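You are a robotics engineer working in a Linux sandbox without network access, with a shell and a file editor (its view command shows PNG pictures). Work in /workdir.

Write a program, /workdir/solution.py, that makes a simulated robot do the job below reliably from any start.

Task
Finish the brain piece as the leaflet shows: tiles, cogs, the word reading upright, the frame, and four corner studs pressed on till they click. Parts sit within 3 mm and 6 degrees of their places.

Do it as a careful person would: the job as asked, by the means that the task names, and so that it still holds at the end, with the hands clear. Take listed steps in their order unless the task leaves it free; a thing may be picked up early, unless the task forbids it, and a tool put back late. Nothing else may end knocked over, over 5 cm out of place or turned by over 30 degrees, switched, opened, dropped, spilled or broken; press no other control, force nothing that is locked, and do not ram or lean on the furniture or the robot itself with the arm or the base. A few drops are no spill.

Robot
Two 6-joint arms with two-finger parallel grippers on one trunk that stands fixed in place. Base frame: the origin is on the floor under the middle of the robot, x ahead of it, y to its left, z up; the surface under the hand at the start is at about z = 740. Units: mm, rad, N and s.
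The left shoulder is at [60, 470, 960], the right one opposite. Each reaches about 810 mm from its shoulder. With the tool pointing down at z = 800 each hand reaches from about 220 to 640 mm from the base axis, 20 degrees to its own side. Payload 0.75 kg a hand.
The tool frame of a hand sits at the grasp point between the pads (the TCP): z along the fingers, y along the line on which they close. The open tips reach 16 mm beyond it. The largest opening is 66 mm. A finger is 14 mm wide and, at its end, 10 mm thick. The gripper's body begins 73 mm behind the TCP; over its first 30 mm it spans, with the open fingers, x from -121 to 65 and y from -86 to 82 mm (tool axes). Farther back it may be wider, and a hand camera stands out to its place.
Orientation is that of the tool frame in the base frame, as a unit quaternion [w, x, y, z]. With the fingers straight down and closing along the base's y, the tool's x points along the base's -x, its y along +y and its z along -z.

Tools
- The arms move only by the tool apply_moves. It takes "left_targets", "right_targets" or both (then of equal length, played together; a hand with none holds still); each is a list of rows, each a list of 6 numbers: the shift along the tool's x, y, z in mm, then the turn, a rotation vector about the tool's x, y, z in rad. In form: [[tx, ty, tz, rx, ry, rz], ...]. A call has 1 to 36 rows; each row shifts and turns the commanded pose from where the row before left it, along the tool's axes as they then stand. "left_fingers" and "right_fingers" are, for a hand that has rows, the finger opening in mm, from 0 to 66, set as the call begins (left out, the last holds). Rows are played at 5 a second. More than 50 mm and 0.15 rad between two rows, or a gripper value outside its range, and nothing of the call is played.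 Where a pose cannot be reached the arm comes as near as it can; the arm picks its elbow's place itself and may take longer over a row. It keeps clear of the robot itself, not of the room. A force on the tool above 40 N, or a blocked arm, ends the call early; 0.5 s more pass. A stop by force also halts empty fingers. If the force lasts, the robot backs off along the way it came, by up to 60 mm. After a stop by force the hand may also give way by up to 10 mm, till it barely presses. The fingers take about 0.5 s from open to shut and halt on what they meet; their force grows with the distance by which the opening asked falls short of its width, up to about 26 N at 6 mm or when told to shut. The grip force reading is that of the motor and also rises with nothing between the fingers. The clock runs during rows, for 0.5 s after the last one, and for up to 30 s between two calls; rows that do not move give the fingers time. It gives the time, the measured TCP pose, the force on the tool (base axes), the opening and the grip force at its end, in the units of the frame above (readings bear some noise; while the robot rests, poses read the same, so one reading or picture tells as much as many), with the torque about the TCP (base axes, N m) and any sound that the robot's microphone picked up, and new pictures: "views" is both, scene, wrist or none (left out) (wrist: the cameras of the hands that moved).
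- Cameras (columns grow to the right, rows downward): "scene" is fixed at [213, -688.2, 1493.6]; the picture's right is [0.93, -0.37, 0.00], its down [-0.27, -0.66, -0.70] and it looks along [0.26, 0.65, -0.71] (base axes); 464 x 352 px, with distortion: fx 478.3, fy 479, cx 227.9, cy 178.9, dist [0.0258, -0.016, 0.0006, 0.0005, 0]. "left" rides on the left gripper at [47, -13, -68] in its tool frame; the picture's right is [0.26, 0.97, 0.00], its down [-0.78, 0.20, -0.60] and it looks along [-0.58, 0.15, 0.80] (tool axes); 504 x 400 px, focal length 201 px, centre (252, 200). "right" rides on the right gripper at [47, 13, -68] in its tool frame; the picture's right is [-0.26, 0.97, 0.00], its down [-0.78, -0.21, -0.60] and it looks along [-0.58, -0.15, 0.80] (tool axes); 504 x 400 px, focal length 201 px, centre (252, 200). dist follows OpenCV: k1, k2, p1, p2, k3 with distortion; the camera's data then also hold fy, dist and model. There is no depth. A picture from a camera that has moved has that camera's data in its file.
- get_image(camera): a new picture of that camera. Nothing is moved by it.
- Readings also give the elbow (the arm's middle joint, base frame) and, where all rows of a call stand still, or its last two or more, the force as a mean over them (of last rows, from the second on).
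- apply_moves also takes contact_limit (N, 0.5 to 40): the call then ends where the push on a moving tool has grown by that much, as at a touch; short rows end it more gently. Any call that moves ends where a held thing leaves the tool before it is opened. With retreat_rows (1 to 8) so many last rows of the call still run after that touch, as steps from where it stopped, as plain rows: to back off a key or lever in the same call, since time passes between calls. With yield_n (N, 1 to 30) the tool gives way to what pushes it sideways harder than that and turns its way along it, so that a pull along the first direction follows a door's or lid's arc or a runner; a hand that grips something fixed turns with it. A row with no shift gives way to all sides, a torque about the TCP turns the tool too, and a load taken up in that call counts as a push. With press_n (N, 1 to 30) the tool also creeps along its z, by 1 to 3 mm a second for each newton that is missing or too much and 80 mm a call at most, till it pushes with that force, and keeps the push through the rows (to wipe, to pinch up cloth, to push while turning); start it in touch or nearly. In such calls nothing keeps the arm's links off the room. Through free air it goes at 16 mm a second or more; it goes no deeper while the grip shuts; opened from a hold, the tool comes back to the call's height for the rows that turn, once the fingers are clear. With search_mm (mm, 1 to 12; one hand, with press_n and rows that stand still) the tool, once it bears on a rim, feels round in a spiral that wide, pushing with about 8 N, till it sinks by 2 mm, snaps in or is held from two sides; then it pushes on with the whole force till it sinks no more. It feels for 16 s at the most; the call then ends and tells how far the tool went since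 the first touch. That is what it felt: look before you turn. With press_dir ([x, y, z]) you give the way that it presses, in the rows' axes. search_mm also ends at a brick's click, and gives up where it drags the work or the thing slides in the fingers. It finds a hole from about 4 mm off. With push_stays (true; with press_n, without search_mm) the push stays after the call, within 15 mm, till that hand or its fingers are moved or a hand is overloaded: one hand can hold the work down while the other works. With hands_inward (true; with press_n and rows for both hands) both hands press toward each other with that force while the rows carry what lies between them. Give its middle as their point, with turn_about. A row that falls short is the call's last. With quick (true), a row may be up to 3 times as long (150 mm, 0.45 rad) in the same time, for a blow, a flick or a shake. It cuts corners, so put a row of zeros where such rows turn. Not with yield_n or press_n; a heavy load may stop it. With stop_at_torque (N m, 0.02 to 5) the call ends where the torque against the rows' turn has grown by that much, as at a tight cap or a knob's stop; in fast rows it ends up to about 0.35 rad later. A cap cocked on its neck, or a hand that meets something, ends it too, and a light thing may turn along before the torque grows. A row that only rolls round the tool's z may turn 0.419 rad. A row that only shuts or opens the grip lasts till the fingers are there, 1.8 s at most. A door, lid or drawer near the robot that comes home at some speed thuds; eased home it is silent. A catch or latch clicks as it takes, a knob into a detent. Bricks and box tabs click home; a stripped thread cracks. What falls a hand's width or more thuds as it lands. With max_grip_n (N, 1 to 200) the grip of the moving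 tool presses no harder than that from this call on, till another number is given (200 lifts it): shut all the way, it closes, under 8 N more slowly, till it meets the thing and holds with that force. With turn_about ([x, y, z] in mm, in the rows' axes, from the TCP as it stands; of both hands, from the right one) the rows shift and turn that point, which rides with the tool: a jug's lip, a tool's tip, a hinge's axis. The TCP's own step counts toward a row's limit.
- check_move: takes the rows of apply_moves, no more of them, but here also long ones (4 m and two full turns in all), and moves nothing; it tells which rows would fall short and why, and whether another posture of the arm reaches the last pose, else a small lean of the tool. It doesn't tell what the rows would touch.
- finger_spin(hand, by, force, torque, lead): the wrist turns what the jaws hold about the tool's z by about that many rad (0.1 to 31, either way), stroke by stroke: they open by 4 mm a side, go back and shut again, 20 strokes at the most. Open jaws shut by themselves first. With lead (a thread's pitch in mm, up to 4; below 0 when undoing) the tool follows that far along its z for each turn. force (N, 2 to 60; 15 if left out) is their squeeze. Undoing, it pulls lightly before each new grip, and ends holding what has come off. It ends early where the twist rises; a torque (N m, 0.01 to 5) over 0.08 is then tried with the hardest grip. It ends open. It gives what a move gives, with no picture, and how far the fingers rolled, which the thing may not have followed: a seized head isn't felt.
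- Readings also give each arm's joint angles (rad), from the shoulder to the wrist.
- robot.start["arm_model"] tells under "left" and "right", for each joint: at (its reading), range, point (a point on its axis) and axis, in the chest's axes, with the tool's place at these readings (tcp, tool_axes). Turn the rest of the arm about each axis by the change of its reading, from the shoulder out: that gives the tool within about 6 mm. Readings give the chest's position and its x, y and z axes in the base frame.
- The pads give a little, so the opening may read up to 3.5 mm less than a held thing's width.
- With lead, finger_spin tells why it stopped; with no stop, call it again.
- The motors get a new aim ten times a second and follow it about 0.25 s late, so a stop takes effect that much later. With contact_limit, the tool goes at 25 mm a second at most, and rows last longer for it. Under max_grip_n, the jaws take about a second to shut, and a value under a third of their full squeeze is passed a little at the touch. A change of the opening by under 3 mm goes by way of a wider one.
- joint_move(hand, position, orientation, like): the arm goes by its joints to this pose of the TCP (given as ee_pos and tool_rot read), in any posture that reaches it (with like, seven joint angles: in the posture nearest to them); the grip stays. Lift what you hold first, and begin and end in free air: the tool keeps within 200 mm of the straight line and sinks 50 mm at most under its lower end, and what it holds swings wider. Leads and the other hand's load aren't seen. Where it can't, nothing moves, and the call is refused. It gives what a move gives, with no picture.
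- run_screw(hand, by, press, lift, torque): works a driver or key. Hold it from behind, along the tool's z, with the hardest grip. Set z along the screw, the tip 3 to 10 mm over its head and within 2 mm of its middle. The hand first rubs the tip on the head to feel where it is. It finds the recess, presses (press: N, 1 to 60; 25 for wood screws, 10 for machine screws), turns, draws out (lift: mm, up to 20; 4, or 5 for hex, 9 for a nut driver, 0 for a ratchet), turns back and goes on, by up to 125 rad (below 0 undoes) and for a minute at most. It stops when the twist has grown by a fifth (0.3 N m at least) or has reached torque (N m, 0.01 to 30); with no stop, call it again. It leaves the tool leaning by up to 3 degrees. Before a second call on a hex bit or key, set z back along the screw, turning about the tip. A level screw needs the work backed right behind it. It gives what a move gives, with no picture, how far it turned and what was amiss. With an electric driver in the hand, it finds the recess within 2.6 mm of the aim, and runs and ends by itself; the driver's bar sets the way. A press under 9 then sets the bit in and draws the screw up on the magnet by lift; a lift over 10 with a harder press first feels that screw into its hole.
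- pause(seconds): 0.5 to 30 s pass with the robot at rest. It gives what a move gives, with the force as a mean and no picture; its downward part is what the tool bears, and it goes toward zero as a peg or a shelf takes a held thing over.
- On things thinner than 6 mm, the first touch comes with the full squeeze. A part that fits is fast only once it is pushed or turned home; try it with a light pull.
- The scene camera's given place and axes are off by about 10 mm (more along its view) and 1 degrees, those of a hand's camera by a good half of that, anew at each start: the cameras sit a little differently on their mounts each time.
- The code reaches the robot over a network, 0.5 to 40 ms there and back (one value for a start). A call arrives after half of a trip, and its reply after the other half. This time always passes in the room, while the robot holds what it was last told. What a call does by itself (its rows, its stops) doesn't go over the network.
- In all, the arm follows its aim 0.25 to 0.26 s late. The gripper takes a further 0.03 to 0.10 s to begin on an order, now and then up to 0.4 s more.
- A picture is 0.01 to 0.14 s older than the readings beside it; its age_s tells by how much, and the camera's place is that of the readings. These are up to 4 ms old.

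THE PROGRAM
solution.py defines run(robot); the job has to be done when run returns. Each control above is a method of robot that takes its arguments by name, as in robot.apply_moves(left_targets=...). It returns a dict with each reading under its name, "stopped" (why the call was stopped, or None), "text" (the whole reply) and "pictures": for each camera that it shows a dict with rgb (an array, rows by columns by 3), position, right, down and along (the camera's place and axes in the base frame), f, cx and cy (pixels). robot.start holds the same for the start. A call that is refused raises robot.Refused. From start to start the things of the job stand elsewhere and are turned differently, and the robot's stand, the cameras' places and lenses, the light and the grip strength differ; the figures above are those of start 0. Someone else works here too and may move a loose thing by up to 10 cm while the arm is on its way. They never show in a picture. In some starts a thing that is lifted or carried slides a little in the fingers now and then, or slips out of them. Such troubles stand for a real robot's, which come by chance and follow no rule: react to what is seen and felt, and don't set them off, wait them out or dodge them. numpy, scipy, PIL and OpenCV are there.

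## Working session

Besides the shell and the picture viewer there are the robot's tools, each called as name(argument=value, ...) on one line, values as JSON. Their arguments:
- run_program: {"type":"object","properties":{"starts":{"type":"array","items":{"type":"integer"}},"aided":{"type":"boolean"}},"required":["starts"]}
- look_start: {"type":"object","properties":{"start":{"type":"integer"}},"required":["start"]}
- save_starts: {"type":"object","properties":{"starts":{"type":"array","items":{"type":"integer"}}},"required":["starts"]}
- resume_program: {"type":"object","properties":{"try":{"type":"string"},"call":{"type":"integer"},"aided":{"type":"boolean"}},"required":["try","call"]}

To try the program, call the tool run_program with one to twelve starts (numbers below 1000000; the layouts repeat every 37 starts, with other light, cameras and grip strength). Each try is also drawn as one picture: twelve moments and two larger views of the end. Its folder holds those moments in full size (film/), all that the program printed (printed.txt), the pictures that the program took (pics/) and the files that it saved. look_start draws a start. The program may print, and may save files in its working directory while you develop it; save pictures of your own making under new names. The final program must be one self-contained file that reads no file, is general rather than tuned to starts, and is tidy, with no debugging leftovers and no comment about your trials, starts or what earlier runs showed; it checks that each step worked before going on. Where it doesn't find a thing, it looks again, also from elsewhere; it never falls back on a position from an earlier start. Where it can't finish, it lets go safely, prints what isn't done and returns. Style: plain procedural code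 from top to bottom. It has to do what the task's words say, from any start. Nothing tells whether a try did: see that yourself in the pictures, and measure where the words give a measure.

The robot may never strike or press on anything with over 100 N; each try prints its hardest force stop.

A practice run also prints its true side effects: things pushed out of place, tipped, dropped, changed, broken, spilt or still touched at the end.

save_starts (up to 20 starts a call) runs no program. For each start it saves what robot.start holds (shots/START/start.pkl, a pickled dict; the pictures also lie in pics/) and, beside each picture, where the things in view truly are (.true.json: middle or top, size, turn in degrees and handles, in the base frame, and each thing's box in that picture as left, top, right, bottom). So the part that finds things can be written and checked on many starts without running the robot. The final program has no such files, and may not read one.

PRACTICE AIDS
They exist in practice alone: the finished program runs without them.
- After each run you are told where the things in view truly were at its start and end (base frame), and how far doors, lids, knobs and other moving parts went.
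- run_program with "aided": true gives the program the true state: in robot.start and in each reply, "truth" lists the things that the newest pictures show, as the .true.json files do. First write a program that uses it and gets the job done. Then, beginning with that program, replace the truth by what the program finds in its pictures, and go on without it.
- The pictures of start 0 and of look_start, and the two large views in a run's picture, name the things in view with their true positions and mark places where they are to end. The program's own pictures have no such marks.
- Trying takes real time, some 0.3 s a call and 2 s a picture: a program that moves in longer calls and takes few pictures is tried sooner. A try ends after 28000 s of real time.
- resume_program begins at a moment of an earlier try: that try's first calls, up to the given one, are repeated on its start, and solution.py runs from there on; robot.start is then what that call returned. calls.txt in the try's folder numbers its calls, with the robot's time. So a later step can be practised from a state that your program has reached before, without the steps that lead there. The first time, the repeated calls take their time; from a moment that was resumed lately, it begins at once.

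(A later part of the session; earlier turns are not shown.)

```bash
cd /workdir; ls; ls src dev runs; wc -l src/*; cat src/10_geometry.py src/20_arm.py
```

```text
__pycache__
dev
pics
runs
shots
solution.py
src
start0
dev:
G.pkl
__pycache__
a.png
an1.py
an2.py
an3.py
an4.py
b.png
ba.py
base.py
build.sh
c.png
c1.py
c2.py
c3.py
c4.py
c5.py
core.py
cover.py
d1.py
e1.py
fing.py
fing2.py
j10.py
j11.py
j12.py
j13.py
j14.py
j15.py
j16.py
j2.py
j3.py
j4.py
j5.py
j6.py
j7.py
j8.py
j9.py
jl.py
kin.py
lay0.png
lay1.png
lines.pkl
m_scene0.png
m_scene1.png
m_scene2.png
mont.py
only.py
p1.py
panelfit.py
plot.py
plotlay.py
r1.py
rect0.py
res.py
show.py
sn.py
t1.py
t2.py
t3.py
tracked.pkl
tracked2.pkl
trk0.py
truth0.pkl
truth_tab.py
truth_tab.txt
v_left.png
v_right.png
v_scene.png
wrap.py
x1.py
x2.py
x3.py
x4.py
x5.py
zoom.py

runs:
003_start28
004_start0
005_start22
005_start5
005_start9
006_start12
006_start28
006_start3
006_start9
007_start12
008_start12
009_start12
010_start5
011_start12
011_start5
012_start12
012_start5

src:
10_geometry.py
20_arm.py
30_shapes.py
35_parts.py
40_fit.py
50_calib.py
55_survey.py
60_detect.py
65_recognise.py
70_plan.py
75_hand.py
90_main.py
   95 src/10_geometry.py
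  208 src/20_arm.py
  122 src/30_shapes.py
   84 src/35_parts.py
  212 src/40_fit.py
  135 src/50_calib.py
   45 src/55_survey.py
  159 src/60_detect.py
   78 src/65_recognise.py
  214 src/70_plan.py
  235 src/75_hand.py
   53 src/90_main.py
 1640 total
"""Builds the brain piece: tiles, cogs, word, frame bars and corner studs.

The hand cameras measure everything. Known shapes are fitted to the edges in their pictures; the
panel serves as the target on which each arm is calibrated. Poses are 4x4 matrices, in mm and rad.
"""
from itertools import product

import cv2
import numpy as np
from scipy.spatial import ConvexHull
from scipy.spatial.transform import Rotation

HANDS = ("left", "right")
SIDE = {"left": 1.0, "right": -1.0}
DEG = np.pi / 180
UP = np.array([0.0, 0.0, 1.0])


# ---------------------------------------------------------------- poses

def pose(rot=np.eye(3), place=(0, 0, 0)):
    out = np.eye(4)
    out[:3, :3] = rot
    out[:3, 3] = place
    return out


def inverse(frame):
    return pose(frame[:3, :3].T, -frame[:3, :3].T @ frame[:3, 3])


def carry(frame, points):
    return np.asarray(points, float) @ frame[:3, :3].T + frame[:3, 3]


def shift(x, y, z):
    return pose(place=(x, y, z))


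def twist(step):
    """The pose of a shift followed by a rotation vector."""
    return pose(cv2.Rodrigues(np.array(step[3:], float))[0], step[:3])


def untwist(frame):
    return np.r_[frame[:3, 3], Rotation.from_matrix(frame[:3, :3]).as_rotvec()]


def rot_x(a):
    return np.array([[1, 0, 0], [0, np.cos(a), -np.sin(a)], [0, np.sin(a), np.cos(a)]])


def rot_y(a):
    return np.array([[np.cos(a), 0, np.sin(a)], [0, 1, 0], [-np.sin(a), 0, np.cos(a)]])


def rot_z(a):
    return np.array([[np.cos(a), -np.sin(a), 0], [np.sin(a), np.cos(a), 0], [0, 0, 1]])


def level(x, y, z, yaw):
    return pose(rot_z(yaw), (x, y, z))


def yaw_of(frame):
    return np.arctan2(frame[1, 0], frame[0, 0])


def tilt_of(frame):
    return np.arccos(np.clip(frame[2, 2], -1, 1))


def wrap(angle, period=2 * np.pi):
    return (angle + period / 2) % period - period / 2


def unit(vectors):
    return vectors / (np.linalg.norm(vectors, axis=-1, keepdims=True) + 1e-12)


def tool_rot(heading, lean):
    """Fingers down, their tips leaning toward the heading, which is also where the camera looks."""
    return rot_z(heading) @ rot_y(-lean) @ np.diag([-1.0, 1.0, -1.0])


def heading_of(tool):
    return np.arctan2(-tool[0, 1], tool[1, 1])


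def frame_shift_matrix(frame):
    """Turns a small twist given in a frame into the same motion given in its parent."""
    rot, place = frame[:3, :3], frame[:3, 3]
    return np.block([[rot, np.cross(place, rot.T).T], [np.zeros((3, 3)), rot]])


# ---------------------------------------------------------------- the arms

UPPER_ARM = np.array([60.0, 0.0, 300.0])
FOREARM = 300.0
HAND_LENGTH = 199.7
WRIST_TO_TOOL = np.array([[0, 0, 1], [0, 1, 0], [-1, 0, 0.0]])
MOST_REACH = 601.0
MOUNT = {"left": twist([47.5, -12.6, -68.0, -0.5443, -0.4190, 1.2650]),
         "right": twist([47.5, 12.6, -68.3, -0.4482, -0.5835, 1.7594])}
# How far an aim must lie below or above a joint's angle before friction lets the joint move.
DEAD_BAND = np.array([[-3, -38, -6, -5, -8, -5], [3, 8, 13, 5, 2, 5]]) * 1e-3
# Spread of an arm's errors: joint zeros, camera mount, shoulder pose, sag, link lengths.
ARM_SPREAD = np.r_[np.array([1, 1, 1.5, 3, 3, 3]) * DEG, [6, 6, 8], [0.6 * DEG] * 3,
                   [3, 3, 3], [0.25 * DEG] * 3, [0.4 * DEG] * 4, [0.7] * 2]


def shoulder(hand):
    return np.array([60.0, 470.0 * SIDE[hand], 960.0])


def azimuth(hand, place):
    away = place - shoulder(hand)
    return np.arctan2(away[1], away[0])


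def forward(hand, joints, longer=(0, 0)):
    upper = rot_z(joints[0]) @ rot_y(joints[1])
    fore = upper @ rot_y(joints[2])
    wrist = fore @ rot_x(joints[3]) @ rot_y(joints[4]) @ rot_x(joints[5])
    place = (shoulder(hand) + upper @ (UPPER_ARM + longer[0] * UP) + fore[:, 0] * (FOREARM + longer[1])
             + wrist[:, 0] * HAND_LENGTH)
    return pose(wrist @ WRIST_TO_TOOL, place)


def wrist_of(hand, tools):
    return tools[..., :3, 3] - HAND_LENGTH * tools[..., :3, 2] - shoulder(hand)


def wrist_reach(hand, tools):
    return np.linalg.norm(wrist_of(hand, tools), axis=-1)


def backward(hand, tools):
    """The joint angles of a tool pose, or of an array of them."""
    wrist, far, upper = wrist_of(hand, tools), wrist_reach(hand, tools), np.linalg.norm(UPPER_ARM)
    crank = np.arctan2(UPPER_ARM[0], UPPER_ARM[2])
    at_shoulder = np.arccos(np.clip((upper ** 2 + far ** 2 - FOREARM ** 2) / (2 * upper * far), -1, 1))
    at_elbow = np.arccos(np.clip((upper ** 2 + FOREARM ** 2 - far ** 2) / (2 * upper * FOREARM), -1, 1))
    swing = np.arctan2(wrist[..., 1], wrist[..., 0])
    lift = np.pi / 2 - np.arcsin(wrist[..., 2] / far) - at_shoulder - crank
    bend = np.pi / 2 - at_elbow + crank
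    undo_forearm = Rotation.from_euler("zy", -np.stack([swing, lift + bend], -1).reshape(-1, 2)).as_matrix()
    rest = undo_forearm.reshape(tools[..., :3, :3].shape) @ tools[..., :3, :3] @ WRIST_TO_TOOL.T
    return np.stack([swing, lift, bend, np.arctan2(rest[..., 1, 0], -rest[..., 2, 0]),
                     np.arccos(np.clip(rest[..., 0, 0], -1, 1)), np.arctan2(rest[..., 0, 1], rest[..., 0, 2])], -1)


def true_tool(hand, joints, errors):
    """Where the tool truly is at these joint readings."""
    pitch = joints[1] + joints[2]
    hand_lever = np.cos(pitch) * np.cos(joints[4]) - np.sin(pitch) * np.sin(joints[4]) * np.cos(joints[3])
    load = [0.7 * np.sin(joints[1] + 0.2) + 0.5 * np.cos(pitch), np.cos(pitch) + 0.3 * hand_lever,
            -np.cos(pitch) * np.sin(joints[4]) * np.sin(joints[3]), hand_lever]
    tool = forward(hand, joints + errors[:6] + np.r_[0, errors[18:22] * load, 0], errors[22:24])
    base = pose(place=shoulder(hand))
    return base @ twist(errors[12:18]) @ inverse(base) @ tool


def camera_mount(hand, errors):
    return MOUNT[hand] @ twist(errors[6:12])


def joints_for(job, hand, tool):
    """The joint readings at which the tool truly has this pose."""
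    aim = tool
    for _ in range(4):
        joints = backward(hand, aim)
        aim = forward(hand, joints) @ inverse(true_tool(hand, joints, job[hand]["errors"])) @ tool
    return backward(hand, aim)


def tool_now(job, hand):
    return true_tool(hand, job[hand]["joints"], job[hand]["errors"])


def read_pose(reply, hand):
    w, x, y, z = reply[hand + "_tool_rot"]
    rot = Rotation.from_quat([x, y, z, w]).as_matrix()
    return pose(rot, reply[hand + "_ee_pos"])


def take_readings(job, reply):
    for hand in HANDS:
        job[hand]["joints"] = backward(hand, read_pose(reply, hand))
        job[hand]["width"] = reply[hand + "_width"]
    job["reply"] = reply


def send(job, hand, aims, opening=None, look=False, **options):
    """Plays a list of aims as rows; a look returns the hand camera's view at their end."""
    arm, rows = job[hand], [] if aims else [[0.0] * 6] * 2
    for target in aims:
        step = untwist(inverse(arm["aim"]) @ target)
        pieces = int(max(np.linalg.norm(step[:3]) / 48, np.linalg.norm(step[3:]) / 0.145)) + 1
        for left in range(pieces, 0, -1):
            row = untwist(inverse(arm["aim"]) @ target) / left
            rows.append([float(value) for value in row])
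            arm["aim"] = arm["aim"] @ twist(row)
    if opening is not None:
        options[hand + "_fingers"] = float(np.clip(opening, 0, 66))
    for first in range(0, len(rows), 36):
        last = first + 36 >= len(rows)
        reply = job["robot"].apply_moves(**{hand + "_targets": rows[first:first + 36]}, **options,
                                         views="wrist" if look and last else "none")
        take_readings(job, reply)
        if reply["stopped"]:
            note("STOPPED", reply["stopped"], reply["text"])  #DBG
            print("The", hand, "arm was stopped:", reply["stopped"])
            arm["aim"] = read_pose(reply, hand)
            break
    if look:
        if hand not in reply["pictures"]:
            reply = job["robot"].get_image(camera=hand)
        return make_view(job, hand, reply["pictures"][hand])


def follow(job, hand, path, rest=2, **options):
    """Moves through joint readings, aiming past each by the dead band of the way that the joint turns."""
    arm = job[hand]
    band, before, aims = arm["band"], arm["joints"], []
    way = np.zeros(6)
    for joints in path:
        way = np.where(abs(joints - before) > 3e-4, np.sign(joints - before), way)
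        offset = band.mean(0) + way * (band[1] - band[0]) / 2
        aims.append(forward(hand, joints + offset))
        before = joints
    view = send(job, hand, aims + aims[-1:] * rest, **options)
    short = path[-1] - arm["joints"]
    if not job["reply"]["stopped"] and abs(short).max() < 0.04:
        band += 0.3 * short * [1 - 0.7 * (way > 0), 1 - 0.7 * (way < 0)]
    return view


def glide(hand, start, end, stride=35.0):
    """Tool poses along a straight line, turning the way round that the wrist allows."""
    headings = [wrap(heading_of(tool) - azimuth(hand, tool[:3, 3])) + azimuth(hand, tool[:3, 3])
                for tool in (start, end)]
    first, last = (rot_z(-heading) @ tool[:3, :3] for heading, tool in zip(headings, (start, end)))
    tip = Rotation.from_matrix(first.T @ last).as_rotvec()
    turn = np.hypot(headings[1] - headings[0], np.linalg.norm(tip))
    count = int(max(np.linalg.norm(end[:3, 3] - start[:3, 3]) / stride, turn / 0.125)) + 1
    tools = []
    for part in np.arange(1, count + 1) / count:
        rot = rot_z(headings[0] + part * (headings[1] - headings[0])) @ first @ cv2.Rodrigues(part * tip)[0]
        tool = pose(rot, start[:3, 3] + part * (end[:3, 3] - start[:3, 3]))
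        excess = wrist_reach(hand, tool) - MOST_REACH
        if excess > 0 and part < 1:
            tool[:2, 3] -= excess * unit(wrist_of(hand, tool)[:2])
        tools.append(tool)
    return tools


def move(job, hand, tools, stride=35.0, **options):
    """Moves the tool in straight lines through true poses, slowing down at each."""
    path, start = [job[hand]["joints"]], tool_now(job, hand)
    for tool in tools:
        path += [joints_for(job, hand, step) for step in glide(hand, start, tool, stride)]
        if abs(path[-1] - path[-2]).max() > 0.012:
            path[-1:] = [path[-2] + part * (path[-1] - path[-2]) for part in (0.6, 0.9, 1)]
        start = tool
    return follow(job, hand, path[1:], **options)


def nudge(job, hand, steps, turn=np.zeros(3), **options):
    """Shifts the aim to each of these offsets in base axes, after turning it by a rotation vector."""
    aim = job[hand]["aim"]
    rot = cv2.Rodrigues(turn)[0] @ aim[:3, :3]
    return send(job, hand, [pose(rot, aim[:3, 3] + step) for step in steps], **options)


def eased(job, hand):
    """The aim that ends a descent: friction would let the shoulder creep on."""
    band = job[hand]["band"]
    return forward(hand, backward(hand, job[hand]["aim"]) - np.eye(6)[1] * 0.4 * (band[1] - band[0]))


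def lower(job, hand, carried, goal, stride, free=0.0, slant=np.zeros(2)):
    """Lowers a frame that rides with the tool to a goal in short steps; returns the height that is left.

    It is steered onto a line through the goal while it is higher than free, and stops where it is blocked.
    """
    behind, height = 0.0, np.inf
    for _ in range(30):
        now = tool_now(job, hand) @ carried
        behind, height = max(behind + now[2, 3] - goal[2, 3] - height - 0.3, 0), now[2, 3] - goal[2, 3]
        miss = goal[:2, 3] + slant * height - now[:2, 3]
        turn = Rotation.from_matrix(goal[:3, :3] @ now[:3, :3].T).as_rotvec()
        note("    lower %.1f behind %.1f" % (height, behind), miss, turn / DEG, job["reply"][hand + "_force"])  #DBG
        if height < 0.7 or (behind > 3.5 and height < free + 3) or behind > 12 or job["reply"]["stopped"]:
            break
        down, steering = min(stride, height + 0.3), height > free + 0.3
        turn = 0.6 * turn * (abs(turn) > [0.007, 0.007, 0.002]) * steering
        aside = 0.75 * miss * steering - slant * down - np.cross(turn, now[:3, 3] - tool_now(job, hand)[:3, 3])[:2]
        nudge(job, hand, [np.r_[aside, -down]], turn)
        height -= down
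    return height
```

```bash
cd /workdir; cat src/30_shapes.py src/35_parts.py src/40_fit.py
```

```text
# ---------------------------------------------------------------- shapes

TABLE_Z, BOARD_Z, PANEL_Z = 740.0, 746.0, 756.0
PAPER_Z, POCKET_Z, SLOT_Z, COLLAR_Z, POST_Z, POST_AT = 4.5, -4.0, -6.0, 5.0, 25.2, 88.0
POCKETS = {"red tile": (40.4, -24.0), "teal tile": (37.3, 42.2)}
AXLES = {"small cog": (-55.0, -4.0), "large cog": (-47.0, -47.0)}
SLOT = (22.0, -58.0)
CORNERS = [(u * POST_AT, v * POST_AT) for u in (-1, 1) for v in (-1, 1)]
ROUND = 24
EDGE_FIELDS = ("point", "along", "face", "other", "tint", "sharp")
# What an edge looks like from its inside: any change, lighter, darker or of a colour.
ANY, LIGHT, DARK, RED, TEAL, GOLD, GRAY = range(7)


def box_corners(low, high):
    return np.array([[x, y, z] for x in (low[0], high[0]) for y in (low[1], high[1]) for z in (low[2], high[2])],
                    float)


def ring(centre, radius, z, count, start=0.0):
    angles = start + np.arange(count) * 2 * np.pi / count
    return np.c_[centre[0] + radius * np.cos(angles), centre[1] + radius * np.sin(angles), np.full(count, float(z))]


def rectangle(centre, half_u, half_v, z):
    return np.array([[centre[0] + u * half_u, centre[1] + v * half_v, z]
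                     for u, v in ((-1, -1), (1, -1), (1, 1), (-1, 1))], float)


def turned(centre, profile, count=24):
    """The corners of a body of revolution with the given (radius, z) rings."""
    return np.vstack([ring(centre, radius, z, count) for radius, z in profile])


def solid(corners):
    """A convex body as the planes that bound it."""
    return np.unique(np.round(ConvexHull(corners).equations, 4), axis=0)


def moved_solid(frame, planes):
    normals = planes[:, :3] @ frame[:3, :3].T
    return np.c_[normals, planes[:, 3] - normals @ frame[:3, 3]]


def edge(start, end, face, other, tint, spacing):
    """Samples of the edge between two faces; the first face lies on its left."""
    length = np.linalg.norm(end - start)
    count = max(1, int(round(length / spacing)) - 1)
    points = start + (np.arange(1, count + 1) / (count + 1))[:, None] * (end - start)
    sharp = not 0.7 < face @ other < 0.9999
    return [(point, (end - start) / length, face, other, tint, sharp) for point in points]


def outline(corners, tint, spacing=2.0, face=UP):
    """Samples of a flat outline, listed anticlockwise."""
    return [sample for start, end in zip(corners, np.roll(corners, -1, 0))
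            for sample in edge(start, end, face, face, tint, spacing)]


def body_edges(corners, tint, spacing=2.0):
    """Samples of all edges of a convex body."""
    hull, samples = ConvexHull(corners), []
    for index, (triangle, neighbours) in enumerate(zip(hull.simplices, hull.neighbors)):
        for apex, neighbour in enumerate(neighbours):
            face, other = hull.equations[index, :3], hull.equations[neighbour, :3]
            if neighbour > index and face @ other < 0.9999:
                start, end = corners[np.delete(triangle, apex)]
                if np.cross(end - start, corners[triangle[apex]] - start) @ face < 0:
                    start, end = end, start
                samples += edge(start, end, face, other, tint, spacing)
    return samples


def shape(samples, bodies):
    out = {name: np.array(column) for name, column in zip(EDGE_FIELDS, zip(*samples))}
    out["solids"] = [solid(corners) for corners in bodies]
    out["corners"] = np.vstack(bodies)
    return out


def panel_shape():
    plate = box_corners((-100, -100, -8.6), (100, 100, 0))
    paper = box_corners((-39.3, -40.8, 0), (62.85, 64.8, PAPER_Z))
    samples = [sample[:5] + (False,) for sample in body_edges(plate, DARK, 5)]
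    samples += outline(rectangle((11.77, 12.0), 51.08, 52.77, PAPER_Z), LIGHT, 3)
    samples += outline(rectangle(SLOT, 30.8, 8.85, 0), DARK, 4)
    bodies = [plate, paper]
    for centre in POCKETS.values():
        samples += outline(rectangle(centre, 9.3, 9.3, PAPER_Z), DARK, 3)
    for centre in AXLES.values():
        samples += outline(ring(centre, 6.9, COLLAR_Z, 18), GOLD)
        bodies.append(turned(centre, [(3, 0), (3, 17)], 8))
    for centre in CORNERS:
        post = turned(centre, [(3.9, 0), (3.9, POST_Z)], 20)
        samples += [sample for sample in body_edges(post, ANY) if sample[0][2] > 2]
        bodies.append(turned(centre, [(3.8, 0), (3.8, POST_Z)], 10))
    return shape(samples, bodies)


def finger_corners(width, side):
    """A finger's tapering end and its root, in the tool frame."""
    end = [[8.55, 0, 16.5], [-1.6, 0, 16], [-27, 6.4, -60], [22, 6.4, -60], [24, 35.5, -60], [-27, 35.5, -60]]
    root = box_corners((-27, 10, -70), (24, 60, -21))
    return [(np.array(corners) + [0, width / 2, 0]) * [1, side, 1] for corners in (end, root)]


def finger_solids(width):
    return [solid(corners) for side in (-1, 1) for corners in finger_corners(width, side)]


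def finger_shape(width):
    """The outline of both fingers as their camera sees it."""
    line = np.array([[14.75, 14.47, -15], [8.55, 0.15, 16.5], [-1.58, -0.1, 15.97], [-20.24, 4.74, -40]])
    samples = []
    for side in (-1, 1):
        corners = ((line + [0, width / 2, 0]) * [1, side, 1])[::side]
        face = unit(np.array([0.6, 0, -0.8]))
        for start, end in zip(corners, corners[1:]):
            samples += edge(start, end, face, face, DARK, np.linalg.norm(end - start) / 12)
    return dict(shape(samples, [box_corners((0, 0, 0), (1, 1, 1))]), solids=[])


# The steps in their order: the kind of part and its place on the panel.
STEPS = ([(name, level(*POCKETS[name], POCKET_Z, 0)) for name in ("red tile", "teal tile")]
         + [(name, level(*AXLES[name], COLLAR_Z, 0)) for name in ("small cog", "large cog")]
         + [("word", level(*SLOT, SLOT_Z, 0))]
         + [("teal bar", level(u, 0, 0, np.pi / 2)) for u in (-POST_AT, POST_AT)]
         + [("red bar", level(0, v, 0, 0)) for v in (-POST_AT, POST_AT)]
         + [("stud", level(*corner, 18, 0)) for corner in CORNERS])


def block_shape(size, tint):
    corners = box_corners((-size[0] / 2, -size[1] / 2, 0), (size[0] / 2, size[1] / 2, size[2]))
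    return shape(body_edges(corners, tint, 1.5), [corners])


def cog_shape(teeth, root, tip):
    tooth = np.array([[np.sqrt(root ** 2 - 2.2 ** 2), -2.2, 9], [tip, -1.25, 9], [tip, 1.25, 9],
                      [np.sqrt(root ** 2 - 2.2 ** 2), 2.2, 9]])
    rim = np.vstack([tooth @ rot_z(angle).T for angle in np.arange(teeth) * 2 * np.pi / teeth])
    samples = outline(rim, ANY) + outline(ring((0, 0), 3.45, 9, 14), DARK)
    return dict(shape(samples, [turned((0, 0), [(tip, 0), (tip, 9)], 16)]))


def bar_shape(tint, tab_low, tab_high):
    middle = box_corners((-76, -12, 0), (76, 12, 18))
    tabs = box_corners((-100, -12, tab_low), (100, 12, tab_high))
    samples = [sample for sample in body_edges(middle, tint, 4) if not tab_low <= sample[0][2] <= tab_high]
    samples += [sample for sample in body_edges(tabs, tint, 4) if abs(sample[0][0]) > 76 or sample[0][2] != 9]
    for end in (-POST_AT, POST_AT):
        samples += outline(ring((end, 0), 4.65, tab_high, 16), DARK)
    return shape(samples, [middle, tabs])


def stud_shape():
    dome = [(9.4 * np.cos(angle), 8.5 + 7 * np.sin(angle)) for angle in np.linspace(0, 1.45, 6)]
    samples = body_edges(turned((0, 0), [(9.4, 0)] + dome, 24), GOLD, 1.5)
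    samples = [sample[:5] + (False,) for sample in samples] + outline(ring((0, 0), 4.3, 0, 16)[::-1], DARK, 2, -UP)
    return shape(samples, [turned((0, 0), [(9.3, 0)] + dome[::2], 12)])


def mark(drawing, z, face):
    """What is drawn on a face (8 pixels a mm, light is 1) as points with their shades."""
    drawing = cv2.GaussianBlur(drawing, (0, 0), 4)[3::6, 3::6]
    rows, columns = np.indices(drawing.shape).reshape(2, -1) * 0.75
    return {"point": np.c_[columns - columns.mean(), rows.mean() - rows, np.full(rows.shape, z)],
            "shade": drawing.ravel(), "face": face}


def flower_mark(petals, radius):
    drawing = np.zeros((120, 120), np.float32)
    cv2.circle(drawing, (60, 60), 14, 0.6, -1)
    for x, y, _ in ring((60, 60), 4.7 * 8, 0, petals):
        cv2.circle(drawing, (round(x), round(y)), round(radius * 8), 1, -1)
    return mark(drawing, 17.0, UP)


def word_mark():
    drawing = np.ones((108, 432), np.float32)
    strokes = [(x, -4, x, 4, 2.3) for x in (-20, -12.2, -5.4, -0.4, 15.9)] + [
        (-24.7, 4.7, 9, 4.7, 0.7), (10, 4.7, 23.5, 4.7, 0.5), (-23, -4.4, 6, -4.4, 0.5), (13.5, -4.4, 24.5, -4.4, 0.5),
        (-24.3, 4.5, -24.3, 2.6, 0.8), (-15.6, 4.5, -15.6, 2.6, 0.8), (-12, 0.3, -5, 0.3, 0.8), (4.5, -4, 4.5, 4, 0.8),
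        (5.3, 4, 11, -3.6, 2.2), (11.4, -4, 11.4, 4, 0.8), (17, 0, 22.5, 4.6, 0.8), (18.7, 0.6, 22.8, -3.9, 2.1)]
    for x0, y0, x1, y1, thick in strokes:
        cv2.line(drawing, (round(216 + 8 * x0), round(54 - 8 * y0)), (round(216 + 8 * x1), round(54 - 8 * y1)), 0,
                 round(8 * thick))
    return mark(drawing, 15.0, UP)


def part_kinds():
    """Each kind's shape, size and tint, how many turns about z look alike, how low the fingertips
    may grip, how far it slides into its place, and its mark."""
    kinds = {
        "red tile": (block_shape((17, 17, 17), RED), (17, 17, 17), RED, 4, 8.5, PAPER_Z - POCKET_Z, flower_mark(4, 2.6)),
        "teal tile": (block_shape((17, 17, 17), TEAL), (17, 17, 17), TEAL, 4, 8.5, PAPER_Z - POCKET_Z, flower_mark(8, 1.4)),
        "small cog": (cog_shape(9, 12.6, 16.1), (32, 32, 9), LIGHT, ROUND, 1.8, 13.0, None),
        "large cog": (cog_shape(14, 20.6, 24.1), (48, 48, 9), GOLD, ROUND, 1.8, 13.0, None),
        "word": (block_shape((60, 16, 15), ANY), (60, 16, 15), LIGHT, 1, 7.0, -SLOT_Z, word_mark()),
        "teal bar": (bar_shape(TEAL, 0, 9), (200, 24, 18), TEAL, 2, 7.0, POST_Z, None),
        "red bar": (bar_shape(RED, 9, 18), (200, 24, 18), RED, 2, 7.0, 18.0, None),
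        "stud": (stud_shape(), (19, 19, 15.5), GOLD, ROUND, 2.0, POST_Z - 18, None)}
    return {name: dict(model, name=name, size=np.array(size, float), colour=colour, turns=turns, grip=grip,
                       entry=entry, mark=drawn)
            for name, (model, size, colour, turns, grip, entry, drawn) in kinds.items()}


# ---------------------------------------------------------------- fitting shapes to pictures

def make_view(job, hand, picture):
    """A picture with the joint readings that belong to it."""
    arm = job[hand]
    axes = Rotation.from_matrix(np.array([picture[name] for name in ("right", "down", "along")]).T).as_matrix()
    tool = pose(axes @ MOUNT[hand][:3, :3].T, forward(hand, arm["joints"])[:3, 3])
    arm["joints"] = backward(hand, tool)
    return {"hand": hand, "joints": arm["joints"], "width": arm["width"], "raw": picture["rgb"],
            "rgb": picture["rgb"].astype(np.float32) * arm["balance"],
            "f": picture["f"], "centre": np.array([picture["cx"], picture["cy"]]) - 0.5}


def view_tool(job, view):
    return true_tool(view["hand"], view["joints"], job[view["hand"]]["errors"])


def view_camera(job, view):
    return view_tool(job, view) @ camera_mount(view["hand"], job[view["hand"]]["errors"])


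def project(view, points):
    return view["f"] * points[..., :2] / np.maximum(points[..., 2:], 1e-3) + view["centre"]


def in_picture(view, points, margin=3):
    pixels, size = project(view, points), np.array(view["rgb"].shape[1::-1])
    return (points[..., 2] > 10) & np.all((pixels > margin) & (pixels < size - 1 - margin), axis=-1)


def hidden(eye, points, solids, margin=0.0):
    """Which points lie behind any of the solids, each grown by the margin."""
    out = np.zeros(len(points), bool)
    for planes in solids:
        at_eye = planes[:, :3] @ eye + planes[:, 3] - margin
        at_point = points @ planes[:, :3].T + planes[:, 3] - margin
        crossing = at_eye / (at_eye - at_point + 1e-12)
        enters = np.where((at_eye > 0) & (at_point <= 0), crossing, 0).max(1)
        leaves = np.where((at_eye <= 0) & (at_point > 0), crossing, 1).min(1)
        out |= (enters < leaves) & ~((at_eye > 0) & (at_point > 0)).any(1)
    return out


def ramp(value, low, high):
    return np.clip((value - low) / (high - low), 0, 1)


def likeness(rgb, tint):
    """How well colours match a tint, from 0 to 1."""
    red, green, blue = np.moveaxis(rgb + 6, -1, 0)
    if tint == RED:
        return ramp(1 - np.maximum(green, blue) / red, 0.30, 0.45)
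    if tint == TEAL:
        return ramp(1 - red / np.minimum(green, blue), 0.10, 0.28)
    if tint == GOLD:
        return ramp(1 - blue / green, 0.38, 0.55) * ramp(green / red, 0.52, 0.66)
    return ramp(blue / red, 0.68, 0.85)


def visible_edges(view, model, frame, blocks, margin):
    """The samples of a shape that a camera sees; frame and blocks are given in the camera's frame."""
    eye = inverse(frame)[:3, 3]
    toward = eye - model["point"]
    front, behind = ((toward * model[name]).sum(1) > 0 for name in ("face", "other"))
    crease = front & behind & (model["face"] != model["other"]).any(1)
    index = np.flatnonzero((front != behind) | (front & behind & model["sharp"]))
    index = index[in_picture(view, carry(frame, model["point"][index]))]
    index = index[~hidden(eye, model["point"][index], model["solids"], -0.2)]
    points = carry(frame, model["point"][index])
    keep = ~hidden(np.zeros(3), points, blocks, margin)
    index, points = index[keep], points[keep]
    along = np.where(front[index, None], 1, -1) * model["along"][index] @ frame[:3, :3].T
    pixels = project(view, points)
    tangent = unit(project(view, points + 0.05 * along) - pixels)
    return {"index": index, "point": points, "pixel": pixels, "tangent": tangent,
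            "normal": np.c_[-tangent[:, 1], tangent[:, 0]],
            "tint": np.where(crease[index], ANY, model["tint"][index])}


def edge_strength(view, edges, reach):
    """The evidence for each edge sample at half-pixel steps along its outward normal."""
    steps = np.arange(-reach - 2, reach + 2.01, 0.5)
    colours = 0
    for aside in (-0.8, 0.8):
        at = (edges["pixel"] + aside * edges["tangent"])[:, None] + steps[:, None] * edges["normal"][:, None]
        colours = colours + 0.5 * cv2.remap(view["rgb"], at.astype(np.float32), None, cv2.INTER_CUBIC,
                                            borderMode=cv2.BORDER_REPLICATE)
    change = colours[:, 5:-3] - colours[:, 3:-5]
    slope = np.linalg.norm(change, axis=2) / np.sqrt(3)
    inner, outer = np.maximum(colours[:, 1:-7], 0), np.maximum(colours[:, 7:-1], 0)
    belief = np.ones_like(slope)
    for tint in np.unique(edges["tint"]):
        rows = edges["tint"] == tint
        if tint in (LIGHT, DARK):
            belief[rows] = change[rows].sum(2) * (1 if tint == DARK else -1) > 0
        elif tint != ANY:
            belief[rows] = 0.04 + np.maximum(likeness(inner[rows], tint) - likeness(outer[rows], tint), 0)
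    return steps[4:-4], slope, belief * slope / (slope + 4 + 0.06 * np.maximum(colours[:, 4:-4].mean(2), 0))


def find_edges(view, edges, reach):
    """For each sample, how far along its normal the edge lies, and how sure that is."""
    steps, slope, belief = edge_strength(view, edges, reach)
    peak = np.zeros(slope.shape, bool)
    peak[:, 1:-1] = (slope[:, 1:-1] >= slope[:, :-2]) & (slope[:, 1:-1] > slope[:, 2:])
    score = peak * belief
    best = np.clip(np.argmax(score * np.exp(-0.8 * (steps / reach) ** 2), 1), 1, len(steps) - 2)
    rows = np.arange(len(best))
    low, top, high = slope[rows, best - 1], slope[rows, best], slope[rows, best + 1]
    offset = steps[best] + 0.25 * np.clip((low - high) / (low - 2 * top + high - 1e-6), -1, 1)
    return offset, score[rows, best] * (top > 2.5)


def fit_shape(model, frame, sights, expected, stiffness, reaches):
    """Moves a shape till its edges lie on those of the pictures.

    Each sight is a view, its camera's pose, the solids in the way and their margin. The stiffness
    (an inverse covariance, in the shape's axes) holds the shape to its expected pose.
    """
    result = {"pose": frame, "information": np.zeros((6, 6)), "match": 0.0, "count": 0}
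    for reach in reaches:
        found = []
        for view, camera, blocks, margin in sights:
            edges = visible_edges(view, model, inverse(camera) @ frame, blocks, margin)
            if len(edges["index"]):
                offset, sure = find_edges(view, edges, reach)
                found.append((view, inverse(camera), model["point"][edges["index"]], edges["normal"],
                              edges["pixel"] + offset[:, None] * edges["normal"], sure))
        if not found:
            return dict(result, match=0.0, count=0)
        sure = np.concatenate([item[5] for item in found])
        for _ in range(3):
            slopes, misses = [], []
            for view, to_camera, local, normal, target, _ in found:
                in_camera = to_camera @ frame
                points = carry(in_camera, local)
                misses.append(((target - project(view, points)) * normal).sum(1))
                pull = np.c_[normal, -(normal * points[:, :2]).sum(1) / points[:, 2]] * view["f"] / points[:, 2:]
                pull = pull @ in_camera[:3, :3]
                slopes.append(np.c_[pull, np.cross(local, pull)])
            slopes, misses = np.vstack(slopes), np.concatenate(misses)
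            weight = sure / (1 + (misses / (0.22 * reach)) ** 2) / (0.2 * reach) ** 2
            weight *= min(1, 80 / len(sure))
            information = slopes.T @ (weight[:, None] * slopes)
            pulled = slopes.T @ (weight * misses) + stiffness @ untwist(inverse(frame) @ expected)
            frame = frame @ twist(np.linalg.solve(information + stiffness, pulled))
        result = {"pose": frame, "information": information, "count": len(sure),
                  "match": float(np.mean(np.minimum(sure / 0.4, 1) * np.exp(-0.5 * (misses / 0.7) ** 2)))}
    return result


def held_to(spread):
    return np.diag(1 / np.array(spread, float) ** 2)


def sight_of(job, view, others=(), margin=1.0):
    """A view as fit_shape takes it, with the fingers and other (pose, shape) things in the way."""
    camera = view_camera(job, view)
    to_camera = inverse(camera_mount(view["hand"], job[view["hand"]]["errors"]))
    blocks = [moved_solid(to_camera, planes) for planes in finger_solids(view["width"])]
    for frame, model in others:
        blocks += [moved_solid(inverse(camera) @ frame, planes) for planes in model["solids"]]
    return view, camera, blocks, margin


def edge_votes(model, frame, shifts, sight, gradients):
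    """How well a shape's outline lies on a picture's edges after each of many shifts."""
    view, camera, blocks, margin = sight
    edges = visible_edges(view, model, inverse(camera) @ frame, blocks, margin)
    if not len(edges["index"]):
        return np.zeros(len(shifts)), 0
    at = project(view, edges["point"] + (shifts @ camera[:3, :3])[:, None]).astype(np.float32)
    across = sum(cv2.remap(gradient, at, None, cv2.INTER_LINEAR) * edges["normal"][:, axis, None]
                 for axis, gradient in enumerate(gradients))
    slope = np.linalg.norm(across, axis=2)
    return (slope / (slope + 12)).sum(1), len(edges["index"])


def locate(model, frames, shifts, sights, spread, tries=3):
    """The best fit of a shape, begun from the likeliest of many turns and shifts."""
    smooth = [cv2.GaussianBlur(sight[0]["rgb"], (0, 0), 1.0) for sight in sights]
    gradients = [[cv2.Sobel(picture, -1, *axis, scale=1 / 8) for axis in ((1, 0), (0, 1))] for picture in smooth]
    starts = []
    for frame in frames:
        votes, counts = zip(*(edge_votes(model, frame, shifts, *pair) for pair in zip(sights, gradients)))
        votes = sum(votes) / (sum(counts) + 5)
        starts.append((votes.max(), shift(*shifts[np.argmax(votes)]) @ frame))
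    fits = [fit_shape(model, frame, sights, frame, held_to(spread), (4, 3, 3, 2, 2))
            for _, frame in sorted(starts, key=lambda start: -start[0])[:tries]]
    return max(fits, key=lambda fit: fit["match"])


def shift_grid(reach, step, heights=(0,)):
    steps = np.arange(-reach, reach + 0.01, step)
    return np.array([(x, y, z) for x in steps for y in steps for z in heights], float)


def mark_match(kind, frame, sights):
    """How well a part's mark shows where this pose puts it, or None if no view faces it."""
    scores = []
    for view, camera, blocks, margin in sights:
        in_camera = inverse(camera) @ frame
        points = carry(in_camera, kind["mark"]["point"])
        shown = in_picture(view, points) & ~hidden(np.zeros(3), points, blocks, margin)
        if -unit(points.mean(0)) @ in_camera[:3, :3] @ kind["mark"]["face"] > 0.22 and shown.mean() > 0.7:
            at = project(view, points[None, shown]).astype(np.float32)
            shades = cv2.remap(view["rgb"], at, None, cv2.INTER_LINEAR)[0].mean(1)
            shades, wanted = (values - values.mean() for values in (shades / shades.mean(), kind["mark"]["shade"][shown]))
            scores.append(shades @ unit(wanted) / np.sqrt(shades @ shades + 0.01 * len(shades)))
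    return max(scores, default=None)
```

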